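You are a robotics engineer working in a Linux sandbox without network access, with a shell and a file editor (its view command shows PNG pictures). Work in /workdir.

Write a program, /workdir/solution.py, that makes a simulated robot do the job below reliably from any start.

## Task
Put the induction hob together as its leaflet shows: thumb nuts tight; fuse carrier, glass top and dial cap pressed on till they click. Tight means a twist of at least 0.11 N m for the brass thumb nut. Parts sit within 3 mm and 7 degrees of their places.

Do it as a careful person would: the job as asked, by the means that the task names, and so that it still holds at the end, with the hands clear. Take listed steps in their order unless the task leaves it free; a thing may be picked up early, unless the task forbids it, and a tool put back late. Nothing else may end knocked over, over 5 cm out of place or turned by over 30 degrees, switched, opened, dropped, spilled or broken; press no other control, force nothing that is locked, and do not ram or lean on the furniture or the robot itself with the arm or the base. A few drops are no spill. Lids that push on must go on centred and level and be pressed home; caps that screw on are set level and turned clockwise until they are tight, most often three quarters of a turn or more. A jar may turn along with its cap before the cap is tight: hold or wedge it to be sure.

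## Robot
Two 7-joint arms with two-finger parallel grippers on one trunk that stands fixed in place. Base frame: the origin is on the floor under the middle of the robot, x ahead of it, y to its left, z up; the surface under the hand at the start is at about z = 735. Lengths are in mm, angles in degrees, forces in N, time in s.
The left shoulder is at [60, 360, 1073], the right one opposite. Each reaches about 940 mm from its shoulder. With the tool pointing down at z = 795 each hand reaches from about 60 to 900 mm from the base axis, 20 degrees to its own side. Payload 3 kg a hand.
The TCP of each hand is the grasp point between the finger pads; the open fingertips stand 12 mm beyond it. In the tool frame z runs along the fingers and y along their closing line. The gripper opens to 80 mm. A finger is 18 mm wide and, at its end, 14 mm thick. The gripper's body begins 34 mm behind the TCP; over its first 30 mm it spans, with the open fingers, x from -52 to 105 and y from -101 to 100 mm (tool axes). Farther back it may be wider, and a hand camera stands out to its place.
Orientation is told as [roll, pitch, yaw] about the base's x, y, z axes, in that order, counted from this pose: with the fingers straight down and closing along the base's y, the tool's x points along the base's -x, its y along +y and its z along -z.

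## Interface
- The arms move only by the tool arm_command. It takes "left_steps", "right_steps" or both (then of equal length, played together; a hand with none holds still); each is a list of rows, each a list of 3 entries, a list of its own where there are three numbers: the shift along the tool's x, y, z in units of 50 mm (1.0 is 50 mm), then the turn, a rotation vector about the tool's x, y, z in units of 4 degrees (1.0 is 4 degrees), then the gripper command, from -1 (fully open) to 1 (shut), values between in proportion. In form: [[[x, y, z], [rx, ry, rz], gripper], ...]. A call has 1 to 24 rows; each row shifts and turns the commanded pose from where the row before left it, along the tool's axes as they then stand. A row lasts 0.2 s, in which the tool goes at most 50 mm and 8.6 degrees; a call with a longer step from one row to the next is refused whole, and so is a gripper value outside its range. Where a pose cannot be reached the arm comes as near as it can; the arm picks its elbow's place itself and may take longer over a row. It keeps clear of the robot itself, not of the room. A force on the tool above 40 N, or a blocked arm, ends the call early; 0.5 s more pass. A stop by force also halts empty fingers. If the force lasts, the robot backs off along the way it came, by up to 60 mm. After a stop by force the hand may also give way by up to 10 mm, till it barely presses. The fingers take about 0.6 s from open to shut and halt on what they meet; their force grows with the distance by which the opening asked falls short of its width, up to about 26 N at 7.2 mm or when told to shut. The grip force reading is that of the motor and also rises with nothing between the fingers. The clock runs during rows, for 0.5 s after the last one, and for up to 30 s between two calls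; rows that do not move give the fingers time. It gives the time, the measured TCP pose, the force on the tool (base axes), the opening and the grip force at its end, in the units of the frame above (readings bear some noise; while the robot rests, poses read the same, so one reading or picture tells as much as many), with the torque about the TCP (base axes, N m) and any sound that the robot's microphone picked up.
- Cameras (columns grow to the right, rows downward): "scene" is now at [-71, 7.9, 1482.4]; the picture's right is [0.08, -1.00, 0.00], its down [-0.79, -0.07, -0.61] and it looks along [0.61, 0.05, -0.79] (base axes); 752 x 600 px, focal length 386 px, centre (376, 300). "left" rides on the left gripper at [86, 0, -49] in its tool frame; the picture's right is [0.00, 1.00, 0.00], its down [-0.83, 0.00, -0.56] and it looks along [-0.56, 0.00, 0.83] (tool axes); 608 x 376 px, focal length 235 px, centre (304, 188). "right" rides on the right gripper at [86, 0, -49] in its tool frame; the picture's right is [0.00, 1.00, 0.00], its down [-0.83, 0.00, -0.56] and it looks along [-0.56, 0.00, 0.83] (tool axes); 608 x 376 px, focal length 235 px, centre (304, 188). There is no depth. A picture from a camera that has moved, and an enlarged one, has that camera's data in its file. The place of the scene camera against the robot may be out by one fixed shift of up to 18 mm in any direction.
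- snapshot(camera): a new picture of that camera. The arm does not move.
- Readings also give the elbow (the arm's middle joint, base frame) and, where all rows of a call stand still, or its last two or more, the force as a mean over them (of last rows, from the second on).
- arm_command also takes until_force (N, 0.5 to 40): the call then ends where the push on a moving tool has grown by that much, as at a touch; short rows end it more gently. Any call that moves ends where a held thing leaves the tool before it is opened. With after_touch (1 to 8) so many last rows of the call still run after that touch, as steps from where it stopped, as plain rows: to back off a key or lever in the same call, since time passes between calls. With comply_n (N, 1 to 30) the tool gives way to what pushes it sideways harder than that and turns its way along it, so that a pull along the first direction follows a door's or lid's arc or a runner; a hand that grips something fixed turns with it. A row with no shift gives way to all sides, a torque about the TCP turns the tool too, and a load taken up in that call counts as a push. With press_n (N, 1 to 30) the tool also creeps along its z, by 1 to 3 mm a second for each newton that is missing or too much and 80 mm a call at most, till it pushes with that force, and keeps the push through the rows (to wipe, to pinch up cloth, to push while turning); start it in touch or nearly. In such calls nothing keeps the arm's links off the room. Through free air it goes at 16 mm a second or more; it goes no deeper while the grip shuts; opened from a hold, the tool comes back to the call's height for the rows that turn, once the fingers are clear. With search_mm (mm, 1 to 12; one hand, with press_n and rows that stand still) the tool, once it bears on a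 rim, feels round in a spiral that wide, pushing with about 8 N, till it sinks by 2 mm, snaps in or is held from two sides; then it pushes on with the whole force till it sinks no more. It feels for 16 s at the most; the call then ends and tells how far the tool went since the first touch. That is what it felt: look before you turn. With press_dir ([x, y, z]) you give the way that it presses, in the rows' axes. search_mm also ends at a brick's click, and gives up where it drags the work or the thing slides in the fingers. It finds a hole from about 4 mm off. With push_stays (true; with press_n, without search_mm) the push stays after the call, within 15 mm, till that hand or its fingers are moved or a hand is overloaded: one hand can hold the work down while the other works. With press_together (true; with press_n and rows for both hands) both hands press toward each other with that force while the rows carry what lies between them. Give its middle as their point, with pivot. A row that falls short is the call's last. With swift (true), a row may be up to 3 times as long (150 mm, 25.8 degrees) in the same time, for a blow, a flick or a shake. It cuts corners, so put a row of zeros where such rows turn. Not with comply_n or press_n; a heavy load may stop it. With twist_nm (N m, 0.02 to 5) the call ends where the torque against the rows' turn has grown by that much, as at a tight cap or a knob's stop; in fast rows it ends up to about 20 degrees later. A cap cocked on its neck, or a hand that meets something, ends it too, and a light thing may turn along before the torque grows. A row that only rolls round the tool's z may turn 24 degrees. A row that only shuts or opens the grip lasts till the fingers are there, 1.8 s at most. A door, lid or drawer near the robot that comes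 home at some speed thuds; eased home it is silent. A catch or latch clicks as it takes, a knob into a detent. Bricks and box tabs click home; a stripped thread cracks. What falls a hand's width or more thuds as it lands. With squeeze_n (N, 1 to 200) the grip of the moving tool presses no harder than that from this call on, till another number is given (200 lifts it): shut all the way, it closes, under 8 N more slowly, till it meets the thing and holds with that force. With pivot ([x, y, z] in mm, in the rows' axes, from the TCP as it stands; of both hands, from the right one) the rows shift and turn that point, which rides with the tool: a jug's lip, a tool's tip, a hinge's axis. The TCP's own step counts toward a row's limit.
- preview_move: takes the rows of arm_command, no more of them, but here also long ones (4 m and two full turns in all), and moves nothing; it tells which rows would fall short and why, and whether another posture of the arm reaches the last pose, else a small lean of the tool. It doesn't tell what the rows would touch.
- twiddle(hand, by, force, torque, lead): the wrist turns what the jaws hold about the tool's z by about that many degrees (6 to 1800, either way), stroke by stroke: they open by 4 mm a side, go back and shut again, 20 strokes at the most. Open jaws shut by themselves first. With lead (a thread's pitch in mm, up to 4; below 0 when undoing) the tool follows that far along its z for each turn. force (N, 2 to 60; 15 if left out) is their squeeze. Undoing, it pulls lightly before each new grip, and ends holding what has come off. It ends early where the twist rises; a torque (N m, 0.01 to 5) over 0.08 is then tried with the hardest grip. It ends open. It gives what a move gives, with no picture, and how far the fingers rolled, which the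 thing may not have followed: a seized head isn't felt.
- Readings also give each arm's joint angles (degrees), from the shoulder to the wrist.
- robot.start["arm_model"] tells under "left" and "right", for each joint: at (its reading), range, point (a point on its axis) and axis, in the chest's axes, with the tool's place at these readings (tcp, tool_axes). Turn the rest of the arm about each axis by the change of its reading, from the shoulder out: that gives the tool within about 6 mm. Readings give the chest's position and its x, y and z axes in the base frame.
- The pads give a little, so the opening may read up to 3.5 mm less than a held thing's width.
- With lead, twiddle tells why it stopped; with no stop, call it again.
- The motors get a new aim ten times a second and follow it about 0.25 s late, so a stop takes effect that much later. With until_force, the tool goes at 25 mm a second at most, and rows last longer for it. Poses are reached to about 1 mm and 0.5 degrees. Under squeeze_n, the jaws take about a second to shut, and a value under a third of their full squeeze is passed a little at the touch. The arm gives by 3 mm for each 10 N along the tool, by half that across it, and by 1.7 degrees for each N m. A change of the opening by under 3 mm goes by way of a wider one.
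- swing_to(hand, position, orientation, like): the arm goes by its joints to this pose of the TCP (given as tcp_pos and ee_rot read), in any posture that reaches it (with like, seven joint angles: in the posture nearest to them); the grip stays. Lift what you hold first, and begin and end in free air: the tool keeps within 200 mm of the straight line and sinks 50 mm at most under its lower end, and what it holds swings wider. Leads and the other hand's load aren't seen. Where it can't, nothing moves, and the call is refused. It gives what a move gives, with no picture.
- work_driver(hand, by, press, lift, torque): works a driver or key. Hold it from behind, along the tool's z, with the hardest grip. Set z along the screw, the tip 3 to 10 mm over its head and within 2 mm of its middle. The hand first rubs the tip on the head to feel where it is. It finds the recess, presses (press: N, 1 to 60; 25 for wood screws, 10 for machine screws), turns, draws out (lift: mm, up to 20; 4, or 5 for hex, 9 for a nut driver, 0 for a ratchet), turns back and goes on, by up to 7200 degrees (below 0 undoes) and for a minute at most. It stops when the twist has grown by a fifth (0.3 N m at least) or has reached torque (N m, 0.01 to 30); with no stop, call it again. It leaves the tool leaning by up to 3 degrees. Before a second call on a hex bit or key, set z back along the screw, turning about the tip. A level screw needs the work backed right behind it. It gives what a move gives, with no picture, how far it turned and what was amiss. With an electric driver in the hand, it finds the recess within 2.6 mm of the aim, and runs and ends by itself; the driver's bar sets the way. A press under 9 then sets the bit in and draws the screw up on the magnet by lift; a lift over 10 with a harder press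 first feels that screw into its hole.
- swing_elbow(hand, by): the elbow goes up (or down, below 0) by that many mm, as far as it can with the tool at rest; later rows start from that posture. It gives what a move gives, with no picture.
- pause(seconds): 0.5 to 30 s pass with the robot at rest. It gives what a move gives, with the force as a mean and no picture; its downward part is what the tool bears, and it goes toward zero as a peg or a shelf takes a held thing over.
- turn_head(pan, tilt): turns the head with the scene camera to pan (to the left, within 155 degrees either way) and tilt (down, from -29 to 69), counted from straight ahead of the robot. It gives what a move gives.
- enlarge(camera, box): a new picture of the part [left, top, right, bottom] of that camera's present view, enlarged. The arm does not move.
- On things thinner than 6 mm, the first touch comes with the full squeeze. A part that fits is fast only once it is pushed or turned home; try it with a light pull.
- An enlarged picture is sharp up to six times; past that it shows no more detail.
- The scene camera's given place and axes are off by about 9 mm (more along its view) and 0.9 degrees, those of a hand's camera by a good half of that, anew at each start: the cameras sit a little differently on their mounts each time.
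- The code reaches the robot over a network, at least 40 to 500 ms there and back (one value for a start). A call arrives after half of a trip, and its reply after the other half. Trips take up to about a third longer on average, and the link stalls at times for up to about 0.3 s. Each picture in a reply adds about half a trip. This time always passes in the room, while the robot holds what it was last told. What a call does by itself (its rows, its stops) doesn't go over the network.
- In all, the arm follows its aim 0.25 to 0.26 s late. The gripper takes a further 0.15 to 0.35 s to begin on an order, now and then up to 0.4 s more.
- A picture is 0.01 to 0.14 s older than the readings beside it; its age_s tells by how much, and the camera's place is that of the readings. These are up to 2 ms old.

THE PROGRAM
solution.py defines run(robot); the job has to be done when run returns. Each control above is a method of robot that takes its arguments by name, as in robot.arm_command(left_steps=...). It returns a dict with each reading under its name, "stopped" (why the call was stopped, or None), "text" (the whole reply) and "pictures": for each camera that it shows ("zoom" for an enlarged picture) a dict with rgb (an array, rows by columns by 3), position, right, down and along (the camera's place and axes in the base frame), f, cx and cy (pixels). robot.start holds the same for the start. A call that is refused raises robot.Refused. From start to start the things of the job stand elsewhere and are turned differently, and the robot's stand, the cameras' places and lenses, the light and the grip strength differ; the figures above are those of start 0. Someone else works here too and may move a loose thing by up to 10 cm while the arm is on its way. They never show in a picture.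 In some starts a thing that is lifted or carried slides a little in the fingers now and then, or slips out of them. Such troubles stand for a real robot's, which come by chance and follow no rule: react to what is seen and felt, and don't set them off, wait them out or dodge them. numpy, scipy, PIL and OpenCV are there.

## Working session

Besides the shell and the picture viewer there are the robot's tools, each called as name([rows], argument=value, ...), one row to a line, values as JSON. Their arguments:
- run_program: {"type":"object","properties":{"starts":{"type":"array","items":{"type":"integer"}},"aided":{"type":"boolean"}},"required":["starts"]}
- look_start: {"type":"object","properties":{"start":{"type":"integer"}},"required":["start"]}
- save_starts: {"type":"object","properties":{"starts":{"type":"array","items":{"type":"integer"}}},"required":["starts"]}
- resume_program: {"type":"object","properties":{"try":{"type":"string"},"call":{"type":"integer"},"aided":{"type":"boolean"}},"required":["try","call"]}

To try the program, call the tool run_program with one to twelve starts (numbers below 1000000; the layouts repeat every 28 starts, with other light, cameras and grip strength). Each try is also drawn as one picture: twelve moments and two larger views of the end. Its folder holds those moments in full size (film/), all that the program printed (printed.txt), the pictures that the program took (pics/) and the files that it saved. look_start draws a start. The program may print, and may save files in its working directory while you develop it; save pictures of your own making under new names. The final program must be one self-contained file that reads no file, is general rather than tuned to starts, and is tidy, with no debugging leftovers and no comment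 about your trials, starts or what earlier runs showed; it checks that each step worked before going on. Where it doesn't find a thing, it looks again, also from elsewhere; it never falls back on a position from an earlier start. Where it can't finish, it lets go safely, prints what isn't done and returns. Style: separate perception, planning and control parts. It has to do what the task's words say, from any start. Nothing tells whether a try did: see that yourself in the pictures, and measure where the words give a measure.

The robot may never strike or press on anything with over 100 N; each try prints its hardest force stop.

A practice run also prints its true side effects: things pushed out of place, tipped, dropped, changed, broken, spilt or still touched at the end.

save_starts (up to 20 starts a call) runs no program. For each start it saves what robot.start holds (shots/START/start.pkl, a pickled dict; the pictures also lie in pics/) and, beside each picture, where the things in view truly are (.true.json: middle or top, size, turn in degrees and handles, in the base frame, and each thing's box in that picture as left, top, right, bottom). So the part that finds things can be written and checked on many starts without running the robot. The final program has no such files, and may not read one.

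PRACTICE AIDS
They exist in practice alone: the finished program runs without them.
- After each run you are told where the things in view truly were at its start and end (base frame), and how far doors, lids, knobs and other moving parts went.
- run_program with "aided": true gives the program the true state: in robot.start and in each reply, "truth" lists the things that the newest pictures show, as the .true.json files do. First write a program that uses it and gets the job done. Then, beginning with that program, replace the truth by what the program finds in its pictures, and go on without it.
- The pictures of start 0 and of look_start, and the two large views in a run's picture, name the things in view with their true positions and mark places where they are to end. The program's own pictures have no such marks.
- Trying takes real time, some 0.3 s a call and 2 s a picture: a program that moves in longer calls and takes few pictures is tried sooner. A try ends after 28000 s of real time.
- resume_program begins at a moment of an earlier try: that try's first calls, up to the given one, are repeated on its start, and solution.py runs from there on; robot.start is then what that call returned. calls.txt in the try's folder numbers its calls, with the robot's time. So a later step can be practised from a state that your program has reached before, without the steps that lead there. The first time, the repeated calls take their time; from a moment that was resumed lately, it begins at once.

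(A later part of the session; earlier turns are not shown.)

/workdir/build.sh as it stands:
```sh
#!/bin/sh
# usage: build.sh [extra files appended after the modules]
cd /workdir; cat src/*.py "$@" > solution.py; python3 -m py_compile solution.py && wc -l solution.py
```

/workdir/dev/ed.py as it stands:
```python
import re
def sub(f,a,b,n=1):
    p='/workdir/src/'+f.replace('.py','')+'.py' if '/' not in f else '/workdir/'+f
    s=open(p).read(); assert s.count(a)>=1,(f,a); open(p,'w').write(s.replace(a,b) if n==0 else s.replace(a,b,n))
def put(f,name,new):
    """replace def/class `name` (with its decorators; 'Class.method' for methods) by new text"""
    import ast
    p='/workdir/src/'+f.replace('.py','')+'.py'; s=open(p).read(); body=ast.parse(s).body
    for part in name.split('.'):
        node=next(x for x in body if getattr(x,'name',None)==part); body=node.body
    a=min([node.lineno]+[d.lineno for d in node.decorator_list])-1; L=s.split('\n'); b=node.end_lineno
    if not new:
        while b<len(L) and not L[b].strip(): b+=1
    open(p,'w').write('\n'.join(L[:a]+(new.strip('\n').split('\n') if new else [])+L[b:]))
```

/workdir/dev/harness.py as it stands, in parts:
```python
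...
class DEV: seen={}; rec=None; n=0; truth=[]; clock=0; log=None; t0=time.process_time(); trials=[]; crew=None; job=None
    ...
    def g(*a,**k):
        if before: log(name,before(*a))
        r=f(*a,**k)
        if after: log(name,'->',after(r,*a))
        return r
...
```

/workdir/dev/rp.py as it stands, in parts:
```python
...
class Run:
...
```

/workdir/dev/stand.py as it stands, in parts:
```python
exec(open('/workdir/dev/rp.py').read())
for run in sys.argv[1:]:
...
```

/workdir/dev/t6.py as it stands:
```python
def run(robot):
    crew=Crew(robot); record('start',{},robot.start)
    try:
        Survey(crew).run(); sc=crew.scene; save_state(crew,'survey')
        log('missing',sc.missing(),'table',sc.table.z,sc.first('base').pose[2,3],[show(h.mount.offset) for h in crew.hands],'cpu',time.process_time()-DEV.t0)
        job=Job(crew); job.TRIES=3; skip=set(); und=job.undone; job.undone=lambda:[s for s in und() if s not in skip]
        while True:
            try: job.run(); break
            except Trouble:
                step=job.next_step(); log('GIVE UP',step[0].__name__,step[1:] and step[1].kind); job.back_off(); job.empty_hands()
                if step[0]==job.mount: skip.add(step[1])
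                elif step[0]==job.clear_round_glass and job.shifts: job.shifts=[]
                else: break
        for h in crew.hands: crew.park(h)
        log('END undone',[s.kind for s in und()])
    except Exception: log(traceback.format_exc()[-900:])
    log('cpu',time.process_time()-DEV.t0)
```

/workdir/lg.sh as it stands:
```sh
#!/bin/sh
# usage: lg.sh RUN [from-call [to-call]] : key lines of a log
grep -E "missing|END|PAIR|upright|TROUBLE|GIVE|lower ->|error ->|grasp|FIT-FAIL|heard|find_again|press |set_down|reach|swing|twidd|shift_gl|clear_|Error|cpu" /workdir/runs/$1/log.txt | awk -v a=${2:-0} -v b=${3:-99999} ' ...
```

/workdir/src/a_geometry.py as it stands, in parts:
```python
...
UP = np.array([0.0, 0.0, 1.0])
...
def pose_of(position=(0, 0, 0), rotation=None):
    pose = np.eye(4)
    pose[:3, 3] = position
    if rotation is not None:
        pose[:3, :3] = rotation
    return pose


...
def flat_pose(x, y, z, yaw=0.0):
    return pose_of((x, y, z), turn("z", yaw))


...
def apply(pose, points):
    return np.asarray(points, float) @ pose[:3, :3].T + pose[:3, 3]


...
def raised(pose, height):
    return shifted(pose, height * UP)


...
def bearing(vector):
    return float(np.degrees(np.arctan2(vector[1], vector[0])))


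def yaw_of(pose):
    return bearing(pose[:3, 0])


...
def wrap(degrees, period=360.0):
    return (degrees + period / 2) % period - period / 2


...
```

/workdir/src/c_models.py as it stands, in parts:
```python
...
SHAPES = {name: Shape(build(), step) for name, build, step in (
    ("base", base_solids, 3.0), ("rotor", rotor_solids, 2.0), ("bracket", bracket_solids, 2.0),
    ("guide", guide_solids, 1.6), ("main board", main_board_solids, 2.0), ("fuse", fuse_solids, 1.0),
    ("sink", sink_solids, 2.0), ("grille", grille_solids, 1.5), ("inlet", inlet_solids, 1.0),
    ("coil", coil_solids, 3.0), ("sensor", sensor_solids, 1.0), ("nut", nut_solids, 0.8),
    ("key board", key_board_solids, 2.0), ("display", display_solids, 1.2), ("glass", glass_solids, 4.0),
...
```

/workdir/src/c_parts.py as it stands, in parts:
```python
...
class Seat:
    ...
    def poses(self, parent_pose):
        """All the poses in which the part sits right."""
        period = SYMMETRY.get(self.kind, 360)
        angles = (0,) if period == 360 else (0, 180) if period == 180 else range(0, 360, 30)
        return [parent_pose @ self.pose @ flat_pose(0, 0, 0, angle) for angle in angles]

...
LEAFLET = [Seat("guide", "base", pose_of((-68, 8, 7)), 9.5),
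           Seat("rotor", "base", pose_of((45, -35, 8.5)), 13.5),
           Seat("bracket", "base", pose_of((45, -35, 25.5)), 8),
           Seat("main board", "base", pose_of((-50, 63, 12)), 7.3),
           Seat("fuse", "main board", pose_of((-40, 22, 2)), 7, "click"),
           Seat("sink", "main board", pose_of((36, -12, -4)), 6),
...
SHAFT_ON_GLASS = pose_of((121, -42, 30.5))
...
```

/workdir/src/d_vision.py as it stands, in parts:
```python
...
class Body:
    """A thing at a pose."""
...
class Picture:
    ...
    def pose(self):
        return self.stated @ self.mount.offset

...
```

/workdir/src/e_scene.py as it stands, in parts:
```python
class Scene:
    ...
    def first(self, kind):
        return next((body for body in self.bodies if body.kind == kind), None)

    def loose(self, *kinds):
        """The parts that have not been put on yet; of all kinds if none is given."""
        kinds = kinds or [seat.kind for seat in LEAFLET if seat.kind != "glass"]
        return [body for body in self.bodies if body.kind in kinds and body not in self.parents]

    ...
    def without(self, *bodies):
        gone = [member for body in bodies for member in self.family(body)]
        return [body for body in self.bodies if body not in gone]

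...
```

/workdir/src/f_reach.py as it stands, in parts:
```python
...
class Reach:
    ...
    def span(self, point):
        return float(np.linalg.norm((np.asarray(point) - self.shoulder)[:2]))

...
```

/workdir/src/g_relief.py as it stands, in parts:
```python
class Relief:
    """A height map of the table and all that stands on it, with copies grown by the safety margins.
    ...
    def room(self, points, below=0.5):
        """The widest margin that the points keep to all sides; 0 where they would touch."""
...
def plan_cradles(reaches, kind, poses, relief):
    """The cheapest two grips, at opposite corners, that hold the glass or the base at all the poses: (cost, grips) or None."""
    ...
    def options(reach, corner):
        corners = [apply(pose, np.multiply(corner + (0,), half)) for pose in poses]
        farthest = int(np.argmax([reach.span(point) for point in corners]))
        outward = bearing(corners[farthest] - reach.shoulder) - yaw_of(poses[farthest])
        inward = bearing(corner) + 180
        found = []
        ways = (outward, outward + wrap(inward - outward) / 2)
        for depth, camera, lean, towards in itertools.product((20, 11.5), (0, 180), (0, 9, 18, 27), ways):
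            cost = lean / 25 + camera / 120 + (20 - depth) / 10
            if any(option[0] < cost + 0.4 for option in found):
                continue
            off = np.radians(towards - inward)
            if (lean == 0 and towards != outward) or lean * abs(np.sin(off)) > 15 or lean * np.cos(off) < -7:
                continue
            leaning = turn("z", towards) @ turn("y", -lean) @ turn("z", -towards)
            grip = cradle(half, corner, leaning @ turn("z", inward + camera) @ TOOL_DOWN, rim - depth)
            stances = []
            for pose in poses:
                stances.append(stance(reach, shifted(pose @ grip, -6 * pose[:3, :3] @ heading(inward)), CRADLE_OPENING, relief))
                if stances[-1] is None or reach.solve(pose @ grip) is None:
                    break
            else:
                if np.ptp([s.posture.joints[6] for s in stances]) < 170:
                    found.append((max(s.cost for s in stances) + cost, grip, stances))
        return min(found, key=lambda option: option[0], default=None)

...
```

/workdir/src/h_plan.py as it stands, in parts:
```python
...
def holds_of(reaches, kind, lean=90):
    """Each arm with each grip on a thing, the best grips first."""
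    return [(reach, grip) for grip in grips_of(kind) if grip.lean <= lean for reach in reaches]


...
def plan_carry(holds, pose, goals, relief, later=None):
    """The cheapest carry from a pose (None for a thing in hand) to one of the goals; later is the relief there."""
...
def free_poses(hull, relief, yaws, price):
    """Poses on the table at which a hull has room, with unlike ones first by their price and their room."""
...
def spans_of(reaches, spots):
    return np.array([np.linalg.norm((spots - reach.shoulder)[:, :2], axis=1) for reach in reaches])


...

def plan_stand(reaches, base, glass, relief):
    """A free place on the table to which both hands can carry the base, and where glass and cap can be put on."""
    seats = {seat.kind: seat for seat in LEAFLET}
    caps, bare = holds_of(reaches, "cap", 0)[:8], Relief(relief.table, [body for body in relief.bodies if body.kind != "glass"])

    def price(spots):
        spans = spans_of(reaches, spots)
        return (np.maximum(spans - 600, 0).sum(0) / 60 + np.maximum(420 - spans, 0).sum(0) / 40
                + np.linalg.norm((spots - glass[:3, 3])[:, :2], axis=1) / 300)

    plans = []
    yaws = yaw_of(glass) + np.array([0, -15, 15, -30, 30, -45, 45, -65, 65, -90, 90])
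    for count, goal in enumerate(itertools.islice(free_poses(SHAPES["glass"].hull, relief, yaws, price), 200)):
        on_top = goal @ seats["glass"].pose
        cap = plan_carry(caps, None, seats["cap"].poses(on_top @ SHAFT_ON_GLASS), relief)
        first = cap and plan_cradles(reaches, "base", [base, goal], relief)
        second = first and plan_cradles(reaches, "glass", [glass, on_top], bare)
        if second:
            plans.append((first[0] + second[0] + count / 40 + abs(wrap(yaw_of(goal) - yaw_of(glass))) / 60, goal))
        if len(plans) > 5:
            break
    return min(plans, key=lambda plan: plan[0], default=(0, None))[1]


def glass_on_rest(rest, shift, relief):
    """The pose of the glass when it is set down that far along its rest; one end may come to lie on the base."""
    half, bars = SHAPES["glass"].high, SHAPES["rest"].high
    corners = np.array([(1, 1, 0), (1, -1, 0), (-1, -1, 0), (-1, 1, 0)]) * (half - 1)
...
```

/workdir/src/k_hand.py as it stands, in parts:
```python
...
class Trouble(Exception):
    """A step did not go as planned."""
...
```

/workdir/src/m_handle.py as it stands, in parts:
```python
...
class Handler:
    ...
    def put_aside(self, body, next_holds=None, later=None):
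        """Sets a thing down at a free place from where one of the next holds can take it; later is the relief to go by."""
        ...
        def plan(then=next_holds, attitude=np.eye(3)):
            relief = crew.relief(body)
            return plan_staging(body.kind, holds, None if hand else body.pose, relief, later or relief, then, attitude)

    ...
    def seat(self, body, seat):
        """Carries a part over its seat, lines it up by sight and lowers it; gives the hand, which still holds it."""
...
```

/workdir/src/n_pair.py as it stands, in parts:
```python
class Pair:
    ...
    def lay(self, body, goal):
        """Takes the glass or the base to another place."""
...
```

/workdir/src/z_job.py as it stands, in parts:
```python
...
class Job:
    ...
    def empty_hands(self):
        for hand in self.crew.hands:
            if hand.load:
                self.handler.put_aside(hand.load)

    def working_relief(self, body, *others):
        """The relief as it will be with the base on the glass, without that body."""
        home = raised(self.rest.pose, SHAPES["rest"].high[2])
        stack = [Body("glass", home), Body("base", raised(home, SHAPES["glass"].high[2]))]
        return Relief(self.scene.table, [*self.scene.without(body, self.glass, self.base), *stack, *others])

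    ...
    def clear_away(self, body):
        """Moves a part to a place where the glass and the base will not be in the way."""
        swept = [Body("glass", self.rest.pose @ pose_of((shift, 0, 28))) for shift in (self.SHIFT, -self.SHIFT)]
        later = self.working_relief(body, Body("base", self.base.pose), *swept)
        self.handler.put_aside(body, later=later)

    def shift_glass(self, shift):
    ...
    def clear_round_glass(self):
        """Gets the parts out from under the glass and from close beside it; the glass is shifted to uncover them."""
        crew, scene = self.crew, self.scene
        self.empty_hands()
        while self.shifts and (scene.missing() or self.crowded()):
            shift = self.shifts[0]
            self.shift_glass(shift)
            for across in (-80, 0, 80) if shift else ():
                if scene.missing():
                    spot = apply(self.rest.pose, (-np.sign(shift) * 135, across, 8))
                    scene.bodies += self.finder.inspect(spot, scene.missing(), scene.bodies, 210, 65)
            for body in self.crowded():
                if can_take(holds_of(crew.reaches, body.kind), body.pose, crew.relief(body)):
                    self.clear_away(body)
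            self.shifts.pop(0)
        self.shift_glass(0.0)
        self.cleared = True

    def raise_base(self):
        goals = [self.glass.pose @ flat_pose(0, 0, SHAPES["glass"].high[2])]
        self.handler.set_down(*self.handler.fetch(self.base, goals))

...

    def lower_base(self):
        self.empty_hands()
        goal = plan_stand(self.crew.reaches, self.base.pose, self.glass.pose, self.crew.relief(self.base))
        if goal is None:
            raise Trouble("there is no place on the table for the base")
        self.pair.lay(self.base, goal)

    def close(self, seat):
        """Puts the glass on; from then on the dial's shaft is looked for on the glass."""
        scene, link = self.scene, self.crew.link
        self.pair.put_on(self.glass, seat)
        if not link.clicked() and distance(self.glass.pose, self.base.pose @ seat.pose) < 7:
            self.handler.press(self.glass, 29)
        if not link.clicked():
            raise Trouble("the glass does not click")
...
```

```bash
cd /workdir; cat > /tmp/s2.py <<'E'
exec(open('/workdir/dev/rp.py').read())
R=Run(sys.argv[1]); sc=R.scene; reaches=R.reaches
glass=sc.first('glass'); keep=[b for b in sc.bodies if b.kind in('glass','rest','rack','leaflet','cap','column')]
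print(sc.table.pose[:2,3],yaw_of(sc.table.pose),sc.table.half,[(b.kind,b.pose[:2,3].round(),round(yaw_of(b.pose))) for b in keep])
relief=Relief(sc.table,keep); base=raised(glass.pose,30.5); glass=glass.pose
seats = {seat.kind: seat for seat in LEAFLET}
caps, bare = holds_of(reaches, "cap", 0)[:8], Relief(relief.table, [body for body in relief.bodies if body.kind != "glass"])
print('alone',plan_cradles(reaches,'base',[base],relief) is not None,plan_cradles(reaches,'glass',[glass],bare) is not None)
def price(spots):
    spans = spans_of(reaches, spots)
    return (np.maximum(spans - 600, 0).sum(0) / 60 + np.maximum(420 - spans, 0).sum(0) / 40 + np.linalg.norm((spots - glass[:3, 3])[:, :2], axis=1) / 300)
yaws = yaw_of(glass) + np.array([0, -15, 15, -30, 30, -45, 45, -65, 65, -90, 90])
for count, goal in enumerate(itertools.islice(free_poses(SHAPES["glass"].hull, relief, yaws, price), 14)):
    on_top = goal @ seats["glass"].pose
    cap = plan_carry(caps, None, seats["cap"].poses(on_top @ SHAFT_ON_GLASS), relief)
    print(goal[:2,3].round(),round(yaw_of(goal)),bool(cap),bool(plan_cradles(reaches, "base", [goal], relief)),bool(plan_cradles(reaches, "base", [base, goal], relief)),bool(plan_cradles(reaches, "glass", [glass, on_top], bare)))
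E
python3 /tmp/s2.py 019_start2; python3 /tmp/s2.py 019_start10 | head -9
```

```text
[ 750.82 -482.22] -0.04383087158204584 [445.57 384.88] [('glass', array([ 502., -320.]), -180), ('leaflet', array([ 897., -728.]), -180), ('rest', array([ 502., -320.]), -180), ('rack', array([ 505., -490.]), -180), ('cap', array([ 788., -124.]), -12)]
alone True True
[ 487. -673.] -180 True False False False
[ 439. -697.] -90 True False False False
[ 439. -697.] 90 True False False False
[ 487. -709.] -180 True False False False
[ 475. -697.] -90 True False False False
[ 475. -697.] 90 True False False False
[ 799. -327.] 90 True False False False
[ 799. -327.] -90 True False False False
[ 511. -697.] -90 True False False False
[ 511. -697.] 90 True False False False
[ 811. -363.] -90 True False False False
[ 811. -363.] 90 True False False False
[ 547. -697.] 90 True False False False
[ 547. -697.] -90 True False False False
[790.76 263.57] 44.822872161865234 [444.01 378.83] [('glass', array([501., 186.]), -136), ('leaflet', array([1069.,  174.]), -135), ('rest', array([501., 186.]), -136), ('rack', array([633.,  82.]), -135), ('cap', array([374., 291.]), -3)]
alone True True
[727. -62.] -136 True True True True
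[760. -79.] -136 True True True True
[686. 437.] -46 True False False False
[686. 437.] 134 True False False False
[ 718. -104.] -46 True True True True
[ 718. -104.] 134 True True False False
[711. 412.] 134 True False False False
```

```bash
cd /workdir; cat > /tmp/e3.py <<'E'
exec(open('/workdir/dev/ed.py').read())
sub('g_relief','''        outward = bearing(corners[farthest] - reach.shoulder)''','''        if reach.span(corners[farthest]) > 895:
            return None
        outward = bearing(corners[farthest] - reach.shoulder)''')
put('h_plan','plan_stand','''def plan_stand(reaches, base, glass, relief):
    """A free place on the table to which both hands can carry the base, and where glass and cap can be put on."""
    seats = {seat.kind: seat for seat in LEAFLET}
    caps, bare = holds_of(reaches, "cap", 0)[:8], Relief(relief.table, [body for body in relief.bodies if body.kind != "glass"])
    corners = np.array([(1, 1, 0), (1, -1, 0), (-1, 1, 0), (-1, -1, 0)]) * SHAPES["glass"].high

    def price(spots):
        spans = spans_of(reaches, spots)
        return (np.maximum(spans - 600, 0).sum(0) / 60 + np.maximum(420 - spans, 0).sum(0) / 40
                + np.linalg.norm((spots - glass[:3, 3])[:, :2], axis=1) / 300)

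    def within_reach(goal):
        left, right = spans_of(reaches, apply(goal, corners))
        return np.maximum(left, right[::-1]).min() < 880

    plans = []
    yaws = yaw_of(glass) + np.array([0, -15, 15, -30, 30, -45, 45, -65, 65, -90, 90])
    for count, goal in enumerate(filter(within_reach, free_poses(SHAPES["glass"].hull, relief, yaws, price))):
        on_top = goal @ seats["glass"].pose
        first = plan_cradles(reaches, "base", [base, goal], relief)
        second = first and plan_cradles(reaches, "glass", [glass, on_top], bare)
        if second and plan_carry(caps, None, seats["cap"].poses(on_top @ SHAFT_ON_GLASS), relief):
            plans.append((first[0] + second[0] + count / 40 + abs(wrap(yaw_of(goal) - yaw_of(glass))) / 60, goal))
        if len(plans) > 5 or count > (20 if plans else 80):
            break
    return min(plans, key=lambda plan: plan[0], default=(0, None))[1]
''')
put('z_job','Job.working_relief','''    def stack(self, shift):
        """The glass, that far along its rest, and the base on top of it."""
        home = raised(self.rest.pose, SHAPES["rest"].high[2])
        return [Body("glass", home @ pose_of((shift, 0, 0))), Body("base", raised(home, SHAPES["glass"].high[2]))]

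    @functools.cached_property
    def working_shift(self):
        """Where the glass is to lie while it bears the base, so that the base can afterwards be set down beside it."""
        glass, base = self.stack(0.0)
        relief = Relief(self.scene.table, [glass, *self.scene.without(self.glass, self.base, *self.scene.loose())])
        return self.SHIFT if plan_stand(self.crew.reaches, base.pose, glass.pose, relief) is None else 0.0

    def working_relief(self, body, *others):
        """The relief as it will be with the base on the glass, without that body."""
        return Relief(self.scene.table, [*self.scene.without(body, self.glass, self.base), *self.stack(self.working_shift), *others])
''')
sub('z_job','''swept = [Body("glass", self.rest.pose @ pose_of((shift, 0, 28))) for shift in (self.SHIFT, -self.SHIFT)]''','''swept = [self.stack(shift)[0] for shift in (self.SHIFT, -self.SHIFT)]''')
sub('z_job','self.shift_glass(0.0)','self.shift_glass(self.working_shift)')
sub('z_job','''        goals = [self.glass.pose @ flat_pose(0, 0, SHAPES["glass"].high[2])]
''','''        goals = [self.glass.pose @ pose_of((-self.working_shift, 0, SHAPES["glass"].high[2]))]
''')
put('z_job','Job.lower_base','''    def lower_base(self):
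        """Takes the filled base to the table; the cap is moved if it lies in the way."""
        crew, caps = self.crew, self.scene.loose("cap")
        self.empty_hands()
        plans = (plan_stand(crew.reaches, self.base.pose, self.glass.pose, crew.relief(self.base, *gone)) for gone in ([], caps))
        goal = next((plan for plan in plans if plan is not None), None)
        if goal is None:
            raise Trouble("there is no place on the table for the base")
        for cap in caps:
            later = Relief(self.scene.table, [*self.scene.without(cap), Body("glass", raised(goal, 38))])
            if later.room(raised(cap.pose, 1)[:3, 3] + cap.shape.hull) < 6:
                self.handler.put_aside(cap, later=later)
        self.pair.lay(self.base, goal)
''')
sub('z_job','later.room(raised(cap.pose, 1)[:3, 3] + cap.shape.hull) < 6','later.room(cap.cloud + 3 * UP) < 6')
E
python3 /tmp/e3.py; cat > dev/stand.py <<'E'
exec(open('/workdir/dev/rp.py').read())
for run in sys.argv[1:]:
    try: R=Run(run); sc=R.scene
    except Exception as e: print(run,e); continue
    glass=sc.first('glass'); base=raised(glass.pose,30.5)
    for shift in (0,62):
        g2=Body('glass',glass.pose@pose_of((shift,0,0)))
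        keep=[g2]+[b for b in sc.bodies if b.kind in('rest','rack','leaflet','column')]
        rel=Relief(sc.table,keep); t=time.time(); g=plan_stand(R.reaches,base,g2.pose,rel)
        print(run,shift,'->',None if g is None else (g[:2,3].round(),round(yaw_of(g))),f'{time.time()-t:.0f}s',flush=True)
        if g is not None: break
E
python3 dev/stand.py 019_start{0,1,2,3} > tmp/a.txt & python3 dev/stand.py 019_start{4,5,7,10,11} > tmp/b.txt; wait; cat tmp/a.txt tmp/b.txt; ./build.sh dev/harness.py dev/t6.py
```

```text
019_start0 0 -> (array([ 716., -167.]), -138) 7s
019_start1 0 -> (array([ 440., -392.]), -88) 3s
019_start2 0 -> None 2s
019_start2 62 -> (array([ 739., -267.]), -90) 3s
019_start3 0 -> (array([ 477., -376.]), -90) 4s
019_start4 0 -> (array([675., 338.]), -137) 6s
019_start5 0 -> (array([ 736., -199.]), -135) 7s
019_start7 0 -> (array([ 692., -173.]), -137) 4s
019_start10 0 -> (array([727., -62.]), -136) 4s
019_start11 0 -> (array([ 746., -201.]), -139) 4s
2984 solution.py
```

run_program(starts=[0,1,2,4,5,10], aided=true)

```text
start 0: the program ran to its end; ended at 5187 s after 1166 calls; force stops 1, the hardest at 40 N; side effects: none; picture: runs/023_start0/film.png
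truly, at the start (base frame, mm): hob base middle [689.0, 343.0, 761.0], turned -135.0 degrees; hob fan rotor middle [759.0, -249.0, 743.0], turned 5.0 degrees; hob fan bracket middle [587.0, 443.0, 741.0], turned -133.0 degrees; air guide middle [765.0, 15.0, 748.0], turned -132.0 degrees; hob main board middle [635.0, -121.0, 746.0], turned -132.0 degrees; hob heat sink middle [634.0, 1.0, 753.0], turned -136.0 degrees; mains inlet middle [238.0, 104.0, 745.0], turned 27.0 degrees; vent grille middle [800.0, -57.0, 747.0], turned -177.0 degrees; hob coil middle [845.0, 197.0, 744.0], turned -134.0 degrees; green key board middle [670.0, -190.0, 752.0], turned -45.0 degrees; display module middle [724.0, 55.0, 744.0], turned 133.0 degrees; red fuse carrier middle [837.0, -155.0, 744.0], turned 79.0 degrees; brass thumb nut middle [430.0, 322.0, 741.0], turned -18.0 degrees; brass thumb nut middle [455.0, 365.0, 741.0], turned 101.0 degrees; hob glass top middle [458.0, 93.0, 778.0], turned -138.0 degrees; hob dial cap middle [322.0, 223.0, 743.0], turned -46.0 degrees
truly, at the end (base frame, mm): hob base middle [717.0, -167.0, 761.0], turned -139.0 degrees; mains inlet middle [314.0, 162.0, 745.0], turned 56.0 degrees; vent grille middle [791.0, -31.0, 759.0], turned 41.0 degrees; hob glass top middle [717.0, -167.0, 788.0], turned -139.0 degrees; hob dial cap middle [597.0, -214.0, 811.0], turned -4.0 degrees

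start 1: the program ran to its end; ended at 5968 s after 1057 calls; force stops 1, the hardest at 40 N; side effects: none; picture: runs/023_start1/film.png
truly, at the start (base frame, mm): hob base middle [830.0, 5.0, 761.0], turned -180.0 degrees; hob fan rotor middle [674.0, -265.0, 743.0], turned -172.0 degrees; hob fan bracket middle [875.0, 166.0, 741.0], turned -179.0 degrees; air guide middle [598.0, -485.0, 748.0], turned -139.0 degrees; hob main board middle [450.0, -275.0, 746.0], turned -180.0 degrees; hob heat sink middle [336.0, -242.0, 749.0], turned 95.0 degrees; mains inlet middle [358.0, 146.0, 745.0], turned 168.0 degrees; vent grille middle [527.0, -466.0, 747.0], turned 166.0 degrees; hob coil middle [838.0, -218.0, 744.0], turned -180.0 degrees; heat sensor middle [630.0, -364.0, 743.0], turned 156.0 degrees; green key board middle [438.0, -350.0, 752.0], turned -91.0 degrees; display module middle [508.0, -188.0, 748.0], turned 180.0 degrees; red fuse carrier middle [372.0, -170.0, 744.0], turned 123.0 degrees; brass thumb nut middle [691.0, -134.0, 741.0], turned 122.0 degrees; brass thumb nut middle [633.0, 140.0, 741.0], turned -76.0 degrees; brass thumb nut middle [547.0, 154.0, 741.0], turned 157.0 degrees
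truly, at the end (base frame, mm): hob base middle [449.0, -389.0, 761.0], turned -90.0 degrees; hob glass top middle [449.0, -389.0, 788.0], turned -90.0 degrees; hob dial cap middle [479.0, 143.0, 743.0], turned -165.0 degrees

start 2: the program ran to its end; ended at 5437 s after 1108 calls; force stops 1, the hardest at 40 N; side effects: none; picture: runs/023_start2/film.png
truly, at the start (base frame, mm): hob base middle [834.0, -304.0, 761.0], turned -180.0 degrees; hob fan rotor middle [666.0, -530.0, 743.0], turned 175.0 degrees; hob fan bracket middle [789.0, -122.0, 741.0], turned 12.0 degrees; air guide middle [631.0, -636.0, 748.0], turned 14.0 degrees; hob main board middle [459.0, -580.0, 746.0], turned 173.0 degrees; hob heat sink middle [430.0, -774.0, 749.0], turned 178.0 degrees; mains inlet middle [548.0, -140.0, 745.0], turned -100.0 degrees; vent grille middle [619.0, -725.0, 747.0], turned 140.0 degrees; hob coil middle [833.0, -518.0, 744.0], turned -178.0 degrees; heat sensor middle [368.0, -485.0, 743.0], turned -114.0 degrees; green key board middle [465.0, -662.0, 752.0], turned -91.0 degrees; display module middle [339.0, -594.0, 744.0], turned 19.0 degrees; red fuse carrier middle [421.0, -146.0, 744.0], turned 63.0 degrees; brass thumb nut middle [486.0, -114.0, 741.0], turned -128.0 degrees; brass thumb nut middle [610.0, -154.0, 741.0], turned 44.0 degrees; hob glass top middle [502.0, -320.0, 778.0], turned -180.0 degrees
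truly, at the end (base frame, mm): hob base middle [530.0, -285.0, 818.0], turned 170.0 degrees; hob fan rotor middle [492.0, -243.0, 809.0], turned 91.0 degrees; hob fan bracket middle [492.0, -243.0, 824.0], turned 170.0 degrees; hob main board middle [568.0, -356.0, 815.0], turned 170.0 degrees; hob heat sink middle [670.0, -540.0, 749.0], turned -120.0 degrees; mains inlet middle [444.0, -372.0, 819.0], turned 170.0 degrees; vent grille middle [682.0, -256.0, 814.0], turned -10.0 degrees; hob coil middle [563.0, -282.0, 838.0], turned 170.0 degrees; heat sensor middle [558.0, -291.0, 846.0], turned 116.0 degrees; green key board middle [411.0, -264.0, 855.0], turned 170.0 degrees; display module middle [406.0, -293.0, 843.0], turned 169.0 degrees; red fuse carrier middle [604.0, -385.0, 815.0], turned 170.0 degrees; brass thumb nut middle [542.0, -200.0, 840.0], turned -128.0 degrees; brass thumb nut middle [469.0, -314.0, 841.0], turned 24.0 degrees; brass thumb nut middle [648.0, -306.0, 838.0], turned 106.0 degrees; hob glass top middle [440.0, -317.0, 778.0], turned 179.0 degrees

start 4: the program ran to its end; ended at 5539 s after 1080 calls; force stops 1, the hardest at 40 N; side effects: none; picture: runs/023_start4/film.png
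truly, at the start (base frame, mm): hob base middle [724.0, 306.0, 761.0], turned -134.0 degrees; hob fan rotor middle [767.0, 42.0, 743.0], turned -135.0 degrees; hob fan bracket middle [633.0, 431.0, 741.0], turned -136.0 degrees; air guide middle [786.0, -49.0, 748.0], turned -136.0 degrees; hob main board middle [652.0, -172.0, 746.0], turned -129.0 degrees; hob heat sink middle [677.0, -16.0, 753.0], turned -135.0 degrees; mains inlet middle [312.0, 97.0, 745.0], turned -116.0 degrees; vent grille middle [815.0, -156.0, 747.0], turned -158.0 degrees; hob coil middle [888.0, 155.0, 744.0], turned -135.0 degrees; heat sensor middle [594.0, -99.0, 744.0], turned -135.0 degrees; green key board middle [714.0, -231.0, 752.0], turned 141.0 degrees; display module middle [873.0, -288.0, 744.0], turned -43.0 degrees; red fuse carrier middle [556.0, -221.0, 744.0], turned 148.0 degrees; brass thumb nut middle [562.0, 193.0, 741.0], turned -93.0 degrees; brass thumb nut middle [484.0, 268.0, 741.0], turned 76.0 degrees; hob glass top middle [493.0, 33.0, 778.0], turned -137.0 degrees
truly, at the end (base frame, mm): hob base middle [663.0, 340.0, 761.0], turned -138.0 degrees; hob glass top middle [663.0, 340.0, 788.0], turned -138.0 degrees; hob dial cap middle [544.0, 291.0, 811.0], turned -169.0 degrees

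start 5: the program ran to its end; ended at 994 s after 570 calls; force stops 0; side effects: hob inlet is still touched; hob base is still touched; picture: runs/023_start5/film.png
truly, at the start (base frame, mm): hob base middle [742.0, 314.0, 761.0], turned -135.0 degrees; hob fan rotor middle [773.0, 33.0, 743.0], turned -122.0 degrees; hob fan bracket middle [651.0, 429.0, 741.0], turned -136.0 degrees; air guide middle [917.0, -190.0, 748.0], turned -55.0 degrees; hob main board middle [651.0, -155.0, 746.0], turned -133.0 degrees; hob heat sink middle [744.0, -339.0, 749.0], turned 1.0 degrees; mains inlet middle [331.0, 116.0, 745.0], turned -30.0 degrees; vent grille middle [861.0, -114.0, 747.0], turned 58.0 degrees; hob coil middle [888.0, 155.0, 744.0], turned -135.0 degrees; heat sensor middle [594.0, -99.0, 744.0], turned -135.0 degrees; green key board middle [746.0, -199.0, 752.0], turned -44.0 degrees; display module middle [747.0, -84.0, 744.0], turned 84.0 degrees; red fuse carrier middle [798.0, -246.0, 744.0], turned -14.0 degrees; brass thumb nut middle [489.0, 252.0, 741.0], turned -159.0 degrees; brass thumb nut middle [378.0, -29.0, 741.0], turned 77.0 degrees; hob glass top middle [511.0, 58.0, 778.0], turned -135.0 degrees
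truly, at the end (base frame, mm): hob base middle [505.0, 57.0, 820.0], turned -134.0 degrees; hob fan rotor middle [449.0, 49.0, 810.0], turned 10.0 degrees; hob fan bracket middle [449.0, 49.0, 825.0], turned 46.0 degrees; air guide middle [559.0, 101.0, 814.0], turned -134.0 degrees; hob main board middle [585.0, 49.0, 817.0], turned -134.0 degrees; hob heat sink middle [552.0, 32.0, 816.0], turned 45.0 degrees; mains inlet middle [633.0, -188.0, 766.0], turned -102.0 degrees; vent grille middle [566.0, 200.0, 818.0], turned 46.0 degrees; hob coil middle [888.0, 155.0, 744.0], turned -135.0 degrees; green key board middle [746.0, -199.0, 752.0], turned -44.0 degrees; red fuse carrier middle [629.0, 63.0, 817.0], turned -136.0 degrees; brass thumb nut middle [489.0, 252.0, 741.0], turned -159.0 degrees; brass thumb nut middle [751.0, -281.0, 741.0], turned 168.0 degrees; brass thumb nut middle [733.0, 535.0, 741.0], turned -37.0 degrees; hob glass top middle [512.0, 58.0, 778.0], turned -135.0 degrees; hob dial cap middle [269.0, 69.0, 743.0], turned -162.0 degrees
solution.py:2928: UserWarning: Gimbal lock detected. Setting third angle to zero since it is not possible to uniquely determine all angles.
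  if before: log(name,before(*a))

start 10: the program ran to its end; ended at 2912 s after 991 calls; force stops 0; side effects: none; picture: runs/023_start10/film.png
truly, at the start (base frame, mm): hob base middle [725.0, 449.0, 761.0], turned -135.0 degrees; hob fan rotor middle [770.0, 168.0, 743.0], turned -132.0 degrees; hob fan bracket middle [591.0, 539.0, 741.0], turned -133.0 degrees; air guide middle [812.0, 34.0, 748.0], turned 54.0 degrees; hob main board middle [654.0, -18.0, 746.0], turned -135.0 degrees; hob heat sink middle [728.0, 80.0, 749.0], turned -154.0 degrees; vent grille middle [879.0, -22.0, 747.0], turned 117.0 degrees; hob coil middle [906.0, 304.0, 744.0], turned -138.0 degrees; heat sensor middle [723.0, -112.0, 743.0], turned -158.0 degrees; green key board middle [801.0, -78.0, 752.0], turned -143.0 degrees; display module middle [633.0, 81.0, 748.0], turned -135.0 degrees; red fuse carrier middle [547.0, -29.0, 744.0], turned -144.0 degrees; brass thumb nut middle [276.0, 224.0, 741.0], turned -125.0 degrees; brass thumb nut middle [325.0, 254.0, 741.0], turned -44.0 degrees; brass thumb nut middle [478.0, 454.0, 741.0], turned 38.0 degrees; hob glass top middle [500.0, 186.0, 778.0], turned -136.0 degrees
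truly, at the end (base frame, mm): hob base middle [737.0, -60.0, 761.0], turned -137.0 degrees; hob main board middle [816.0, -71.0, 758.0], turned -137.0 degrees; hob heat sink middle [781.0, -88.0, 757.0], turned -137.0 degrees; mains inlet middle [754.0, -181.0, 761.0], turned -137.0 degrees; vent grille middle [807.0, 121.0, 741.0], turned -20.0 degrees; hob coil middle [752.0, -31.0, 781.0], turned -137.0 degrees; green key board middle [681.0, -130.0, 778.0], turned -132.0 degrees; display module middle [707.0, -134.0, 756.0], turned -12.0 degrees; red fuse carrier middle [860.0, -60.0, 760.0], turned 44.0 degrees; brass thumb nut middle [276.0, 224.0, 741.0], turned -125.0 degrees; brass thumb nut middle [723.0, -126.0, 783.0], turned 39.0 degrees; hob glass top middle [726.0, -49.0, 794.0], turned -135.0 degrees; hob dial cap middle [372.0, 291.0, 743.0], turned -75.0 degrees; fan blades middle [609.0, -737.0, 980.0], turned to 0.0 degrees (shut 0.0, open 360.0)
truly, parts that move: fan blades turns from 0 (shut) to 360 (open) degrees: 0 at the start, 0 to 0 on the way, 0 at the end
```

```bash
cd /workdir; W=125 ./lg.sh 023_start0 | grep -v "^\[[0-9]* [0-9]*s\] grasp" | cut -c1-135 | head -80
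```

```text
[99 210s] missing ['sensor', 'nut'] table 735.0983995402827 731.0300240122986 ['-1.2 -2.3 7.3 0.1 -0.0 0.3', '2.0 0.3 1.7 -0.
[99 210s] shift_glass 0.0
[99 210s] shift_glass 62.0
[99 210s] take PAIR glass 458.1 93.7 763.1 -0.0 -0.0 -138.2 to 411.9 52.4 763.1 -0.0 -0.0 -138.2
[135 268s] clear_away nut [-128.  -85.    6.]
[146 287s] set_down nut 718.5 -337.5 735.1 0.0 0.0 0.0
[160 305s] shift_glass -62.0
[160 305s] take PAIR glass 411.3 52.3 763.2 -0.2 -0.1 -138.7 to 504.1 134.8 772.6 -0.0 3.6 -138.2
[163 319s]   . arm_c r z 1041.0 F [-0.7, 0.7, -0.5] w 50.1  right hand out of reach, approached as far as the arm can: row 13
[165 323s]   . swing r z 1103.5 F [-0.6, 0.1, 0.1] w 50.1 
[195 356s] clear_away sensor [134.  27.   8.]
[210 379s] set_down sensor 720.2 585.0 735.1 0.0 0.0 180.0
[224 398s] shift_glass 0.0
[224 398s] take PAIR glass 504.2 134.9 775.4 -0.4 4.4 -139.0 to 458.1 93.7 763.1 -0.0 -0.0 -138.2
[249 432s] clear_round_glass -> []
[258 452s] set_down base 457.5 92.4 794.3 -0.2 -0.0 -138.6
[296 503s] lower -> True 0.1 of 9.5 xy [ 0.2 -0.1]
[301 506s] error -> guide 0.8 mm 0.1 deg T[1.2 0.4 1.5] yaw 0.4
[328 545s] lower -> True -0.5 of 13.5 xy [0.3 0.8]
[333 548s] error -> rotor 0.5 mm 0.5 deg T[1.4 1.4 1.1] yaw 0.6
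[360 586s] lower -> True -0.1 of 8 xy [-0.2 -0.5]
[365 590s] error -> bracket 0.4 mm 0.2 deg T[1.5 0.5 0.3] yaw -0.5
[390 624s] lower -> True 0.8 of 7.3 xy [0.3 0.2]
[394 628s] error -> main board 0.7 mm 0.6 deg T[1.4 0.6 1.1] yaw 0.3
[423 663s]   . arm_c ('press_n', 22) ('press_dir', [-0.17708474031958327, -0.005153212606368945, 0.9841821168593641]) r z 829
[423 663s] lower -> True 0.3 of 7 xy [-0.2  0.1]
[428 668s] error -> fuse 1.0 mm 0.6 deg T[ 0.   1.3 -0.6] yaw -0.1 tilt 1
[440 691s] set_down sink 755.4 398.8 735.1 0.0 0.0 -150.0
[478 754s] lower -> False 4.2 of 6 xy [-5.   3.1]
[486 771s] lower -> False 4.6 of 6 xy [-4.8  5.7]
[489 772s]   FIT-FAIL base 0.43 d 0.8 -2.3 -0.7 -0.2 0.4 1.3
[494 793s] lower -> False 5.0 of 6 xy [-10.3  -1.8]
[497 794s]   FIT-FAIL base 0.44 d 2.1 -2.9 -0.3 -0.0 -0.5 0.9
[502 819s] lower -> False 4.9 of 6 xy [-2.8  1.7]
[505 820s]   FIT-FAIL base 0.49 d 1.6 -1.6 0.5 -0.0 -0.1 0.4
[510 832s] lower -> False 5.6 of 6 xy [-0.9  3.1]
[519 848s] lower -> False 6.7 of 6 xy [-7.9  4.8]
[523 851s] set_down sink 755.4 398.8 735.1 0.0 0.0 -150.0
[536 868s] TROUBLE the sink does not go into its seat @ <module>:74 run:2975 run:2700 mount:2797 seat:2424
[562 919s] lower -> True 2.7 of 6 xy [-6.  -2.5]
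[567 923s] error -> sink 1.6 mm 0.3 deg T[ 0.3 -0.4  0.8] yaw 0.3
[567 923s] press sink 7
[576 942s] error -> sink 0.9 mm 0.2 deg T[0.8 0.5 0.5] yaw 0.4
[604 981s] lower -> True 0.7 of 32.5 xy [-0.6 -0.5]
[609 984s] error -> grille 1.1 mm 0.1 deg T[-0.3  0.9 -0.9] yaw -0.4
[609 984s] TROUBLE there is no free place for the inlet @ run:2700 mount:2797 seat:2409 fetch:2292 put_aside:2310
[610 987s] TROUBLE there is no free place for the inlet @ run:2700 mount:2797 seat:2409 fetch:2292 put_aside:2310
[610 987s] TROUBLE there is no free place for the inlet @ run:2700 mount:2797 seat:2409 fetch:2292 put_aside:2310
[610 987s] GIVE UP g inlet
[635 1025s] lower -> True 0.2 of 14 xy [-0.3 -0.4]
[639 1029s] error -> coil 0.8 mm 0.6 deg T[ 1.1  0.2 -0. ] yaw 0.2
[665 1062s] lower -> True -0.5 of 9 xy [ 1.8 -0.2]
[670 1066s] error -> sensor 0.5 mm 0.5 deg T[ 0.3 -0.   0.4] yaw -0.3
[698 1103s] lower -> True 4.0 of 10 xy [ 0.1 -0.1]
[699 1165s]   . twidd ('by', 900) ('force', 15) ('torque', 0.17600000000000002) ('lead', 0.7) r z 855.0 F [0.7, -0.1, 0.0] w 
[700 1228s]   . twidd ('by', 900) ('force', 15) ('torque', 0.17600000000000002) ('lead', 0.7) r z 854.0 F [0.5, -1.5, -0.7] w
[701 1297s]   . twidd ('by', 900) ('force', 15) ('torque', 0.17600000000000002) ('lead', 0.7) r z 853.3 F [-0.3, 0.8, 0.4] w 
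[702 1358s]   . twidd ('by', 900) ('force', 15) ('torque', 0.17600000000000002) ('lead', 0.7) r z 855.5 F [-0.7, 0.4, 0.3] w 
[703 1420s]   . twidd ('by', 900) ('force', 15) ('torque', 0.17600000000000002) ('lead', 0.7) r z 856.6 F [0.0, 0.6, -0.5] w 
[704 1485s]   . twidd ('by', 900) ('force', 15) ('torque', 0.17600000000000002) ('lead', 0.7) r z 858.0 F [-0.9, -0.3, -0.4] 
[705 1539s]   . twidd ('by', 900) ('force', 15) ('torque', 0.17600000000000002) ('lead', 0.7) r z 857.5 F [0.0, -0.6, -0.2] w
[706 1556s]   . twidd ('by', 120) ('force', 15) ('torque', 0.17600000000000002) ('lead', 0.7) r z 857.8 F [-0.5, 0.4, -0.5] w
[708 1559s] TROUBLE the nut does not come tight @ <module>:74 run:2975 run:2700 mount:2801 tighten:2492
[713 1570s]   FIT-FAIL base 0.52 d 0.6 2.2 -0.8 0.4 -0.1 0.4
[721 1638s]   . twidd ('by', 900) ('force', 15) ('torque', 0.17600000000000002) ('lead', 0.7) l z 856.8 F [0.3, -0.4, 0.1] w 
[722 1704s]   . twidd ('by', 900) ('force', 15) ('torque', 0.17600000000000002) ('lead', 0.7) l z 858.6 F [1.3, 0.2, 0.5] w 2
[723 1765s]   . twidd ('by', 900) ('force', 15) ('torque', 0.17600000000000002) ('lead', 0.7) l z 858.7 F [-0.3, -0.3, 0.5] w
[724 1827s]   . twidd ('by', 900) ('force', 15) ('torque', 0.17600000000000002) ('lead', 0.7) l z 858.1 F [-0.5, -0.6, 0.3] w
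[725 1889s]   . twidd ('by', 900) ('force', 15) ('torque', 0.17600000000000002) ('lead', 0.7) l z 858.1 F [-0.4, -0.4, -0.5] 
[726 1950s]   . twidd ('by', 900) ('force', 15) ('torque', 0.17600000000000002) ('lead', 0.7) l z 858.5 F [0.6, 1.0, 0.1] w 2
[727 2013s]   . twidd ('by', 900) ('force', 15) ('torque', 0.17600000000000002) ('lead', 0.7) l z 855.0 F [0.5, 0.0, -0.6] w 
[729 2015s] TROUBLE the nut does not come tight @ <module>:74 run:2975 run:2700 mount:2801 tighten:2492
[733 2018s]   FIT-FAIL base 0.37 d -3.2 1.3 -0.9 0.3 0.4 0.5
[739 2090s]   . twidd ('by', 900) ('force', 15) ('torque', 0.17600000000000002) ('lead', 0.7) l z 858.0 F [0.1, -0.2, 0.6] w 
[740 2151s]   . twidd ('by', 900) ('force', 15) ('torque', 0.17600000000000002) ('lead', 0.7) l z 858.2 F [-0.3, -1.0, -0.4] 
[741 2176s]   . twidd ('by', 900) ('force', 15) ('torque', 0.17600000000000002) ('lead', 0.7) l z 857.6 F [0.9, -0.3, -0.4] w
[742 2193s]   . twidd ('by', 120) ('force', 15) ('torque', 0.17600000000000002) ('lead', 0.7) l z 857.8 F [0.3, -0.4, 0.2] w 
[746 2196s] error -> nut 0.6 mm 0.8 deg T[ 0.2 -0.3  0. ] yaw -0.2
[772 2226s] lower -> True 3.9 of 10 xy [-0.4 -0.3]
[773 2278s]   . twidd ('by', 900) ('force', 15) ('torque', 0.17600000000000002) ('lead', 0.7) l z 855.4 F [-0.3, 0.5, -0.3] w
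```

```bash
cd /workdir; for s in 0 1 2 4 5 10; do echo start $s: $(cd runs/023_start$s; stat -c '%y' solution.py s_survey.json s_base.json s_08coil.json log.txt 2>/dev/null | cut -c12-16) $(tail -1 runs/023_start$s/log.txt); done; ls -l --time-style=full-iso runs/023_start0/ | awk '{print substr($7,1,8),$9}' | sort | awk 'NR%22==0' | tr '\n' ' '; python3 - <<'E'
import json
for l in open('/workdir/runs/023_start0/replies.jsonl'):
    n,k,r=json.loads(l)
    if n=='twiddle' and r['n']<780:
        print(r['n'],k['by'],(r['stopped'] or '')[:40],'|',[x for x in r['text'].split('\n') if not x.startswith(('left_','right_','clock','chest','head','left j','right j','stopped'))], r[k['hand']+'_tcp_pos'], r[k['hand']+'_gripper_width'],r[k['hand']+'_ee_rot'])
E
```

```text
start 0: 21:16 21:20 21:27 21:45 00:11 [1166 5187s] cpu 180.902841784
start 1: 21:15 21:19 21:24 21:37 00:35 [1057 5968s] cpu 154.965022076
start 2: 21:15 21:19 21:22 22:07 00:27 [1108 5437s] cpu 168.887575517
start 4: 21:15 21:20 21:27 21:40 00:22 [1080 5539s] cpu 146.23322546699998
start 5: 21:16 21:20 21:27 21:41 [570 994s] cpu 118.333717909
start 10: 21:15 21:20 21:26 21:38 22:58 [991 2912s] cpu 154.953620892
00:07:43 s_glass.json 00:10:11 f1152_shaft.jpg 21:23:51 f0182_glass.jpg 21:27:36 f0289_base.jpg 21:30:03 f0369_main.jpg 21:32:30 f0440_sink.jpg 21:38:50 f0505_main.jpg 21:43:49 f0576_sink.jpg 21:46:16 f0654_senso.jpg 22:25:59 f0757_nut.jpg 23:52:53 f0926_keyb.jpg 699 900  | ['stops so far: 1, the hardest at 40 N', 'fingers rolled: 900.0', 'strokes: 6'] [416.0, 32.1, 855.0] 28.2 [-0.8, 0.3, -20.0]
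700 900  | ['stops so far: 1, the hardest at 40 N', 'fingers rolled: 900.0', 'strokes: 6'] [416.6, 30.6, 854.0] 28.2 [-1.2, 0.3, -20.3]
701 900  | ['stops so far: 1, the hardest at 40 N', 'fingers rolled: 900.0', 'strokes: 6'] [417.0, 30.5, 853.3] 28.4 [-1.6, 0.7, -21.0]
702 900  | ['stops so far: 1, the hardest at 40 N', 'fingers rolled: 790.0', 'strokes: 5'] [416.6, 29.3, 855.5] 28.4 [-1.1, -1.2, -91.3]
703 900  | ['stops so far: 1, the hardest at 40 N', 'fingers rolled: 720.0', 'strokes: 5'] [416.8, 28.4, 856.6] 28.3 [-1.3, -1.2, -91.5]
704 900  | ['stops so far: 1, the hardest at 40 N', 'fingers rolled: 720.0', 'strokes: 5'] [415.9, 32.2, 858.0] 28.1 [-1.7, -0.9, -91.4]
705 900 the twist at the wrist rose to the torqu | ['stops so far: 1, the hardest at 40 N', 'fingers rolled: 491.0', 'strokes: 5'] [417.0, 28.7, 857.5] 27.1 [-1.4, 1.3, -28.4]
706 120  | ['stops so far: 1, the hardest at 40 N', 'fingers rolled: 120.0', 'strokes: 2'] [418.5, 28.2, 857.8] 27.9 [-1.5, 1.3, -28.0]
721 900  | ['stops so far: 1, the hardest at 40 N', 'fingers rolled: 900.0', 'strokes: 6'] [416.0, 28.7, 856.8] 27.9 [-0.5, 0.3, -170.3]
722 900  | ['stops so far: 1, the hardest at 40 N', 'fingers rolled: 900.0', 'strokes: 7'] [415.0, 28.4, 858.6] 27.9 [-0.5, 1.1, -170.0]
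723 900  | ['stops so far: 1, the hardest at 40 N', 'fingers rolled: 900.0', 'strokes: 7'] [414.6, 28.4, 858.7] 26.8 [-0.6, 1.2, -171.7]
724 900  | ['stops so far: 1, the hardest at 40 N', 'fingers rolled: 900.0', 'strokes: 7'] [415.1, 28.5, 858.1] 27.9 [-0.5, 1.3, -171.4]
725 900  | ['stops so far: 1, the hardest at 40 N', 'fingers rolled: 900.0', 'strokes: 7'] [414.8, 28.6, 858.1] 27.9 [-0.3, 1.8, -172.7]
726 900  | ['stops so far: 1, the hardest at 40 N', 'fingers rolled: 900.0', 'strokes: 7'] [413.4, 28.6, 858.5] 27.9 [0.4, 2.0, -172.6]
727 900 the grip shut on nothing | ['stops so far: 1, the hardest at 40 N', 'fingers rolled: 393.0', 'strokes: 6'] [407.8, 29.3, 855.0] 0.0 [0.8, 1.1, -147.3]
739 900  | ['stops so far: 1, the hardest at 40 N', 'fingers rolled: 900.0', 'strokes: 7'] [428.0, 31.9, 858.0] 26.7 [-0.5, -0.2, -169.3]
740 900  | ['stops so far: 1, the hardest at 40 N', 'fingers rolled: 820.0', 'strokes: 7'] [427.4, 32.1, 858.2] 26.8 [0.5, -0.8, 90.2]
741 900 the twist at the wrist rose to the torqu | ['stops so far: 1, the hardest at 40 N', 'fingers rolled: 95.0', 'strokes: 3'] [428.0, 31.8, 857.6] 28.0 [-0.3, -0.1, -179.6]
742 120 the twist at the wrist rose to the torqu | ['stops so far: 1, the hardest at 40 N', 'fingers rolled: 72.0', 'strokes: 3'] [427.7, 32.1, 857.8] 28.0 [-0.1, 0.2, 136.3]
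773 900  | ['stops so far: 1, the hardest at 40 N', 'fingers rolled: 900.0', 'strokes: 6'] [528.7, 181.8, 855.4] 28.4 [-0.1, 0.5, 162.2]
774 900  | ['stops so far: 1, the hardest at 40 N', 'fingers rolled: 900.0', 'strokes: 6'] [528.2, 182.0, 854.3] 28.6 [-0.1, 0.3, 161.2]
775 900  | ['stops so far: 1, the hardest at 40 N', 'fingers rolled: 770.0', 'strokes: 7'] [528.0, 182.2, 855.0] 28.5 [-0.2, 0.9, 110.6]
776 900  | ['stops so far: 1, the hardest at 40 N', 'fingers rolled: 900.0', 'strokes: 6'] [527.9, 182.7, 856.8] 28.0 [0.1, 1.3, 110.2]
777 900  | ['stops so far: 1, the hardest at 40 N', 'fingers rolled: 900.0', 'strokes: 6'] [525.9, 182.3, 858.2] 28.0 [0.1, 0.6, 110.9]
778 900  | ['stops so far: 1, the hardest at 40 N', 'fingers rolled: 900.0', 'strokes: 6'] [525.4, 182.4, 857.7] 28.0 [-0.2, 0.6, 110.5]
779 900  | ['stops so far: 1, the hardest at 40 N', 'fingers rolled: 730.0', 'strokes: 7'] [524.7, 182.2, 858.4] 28.0 [-0.2, 1.3, 110.3]
```

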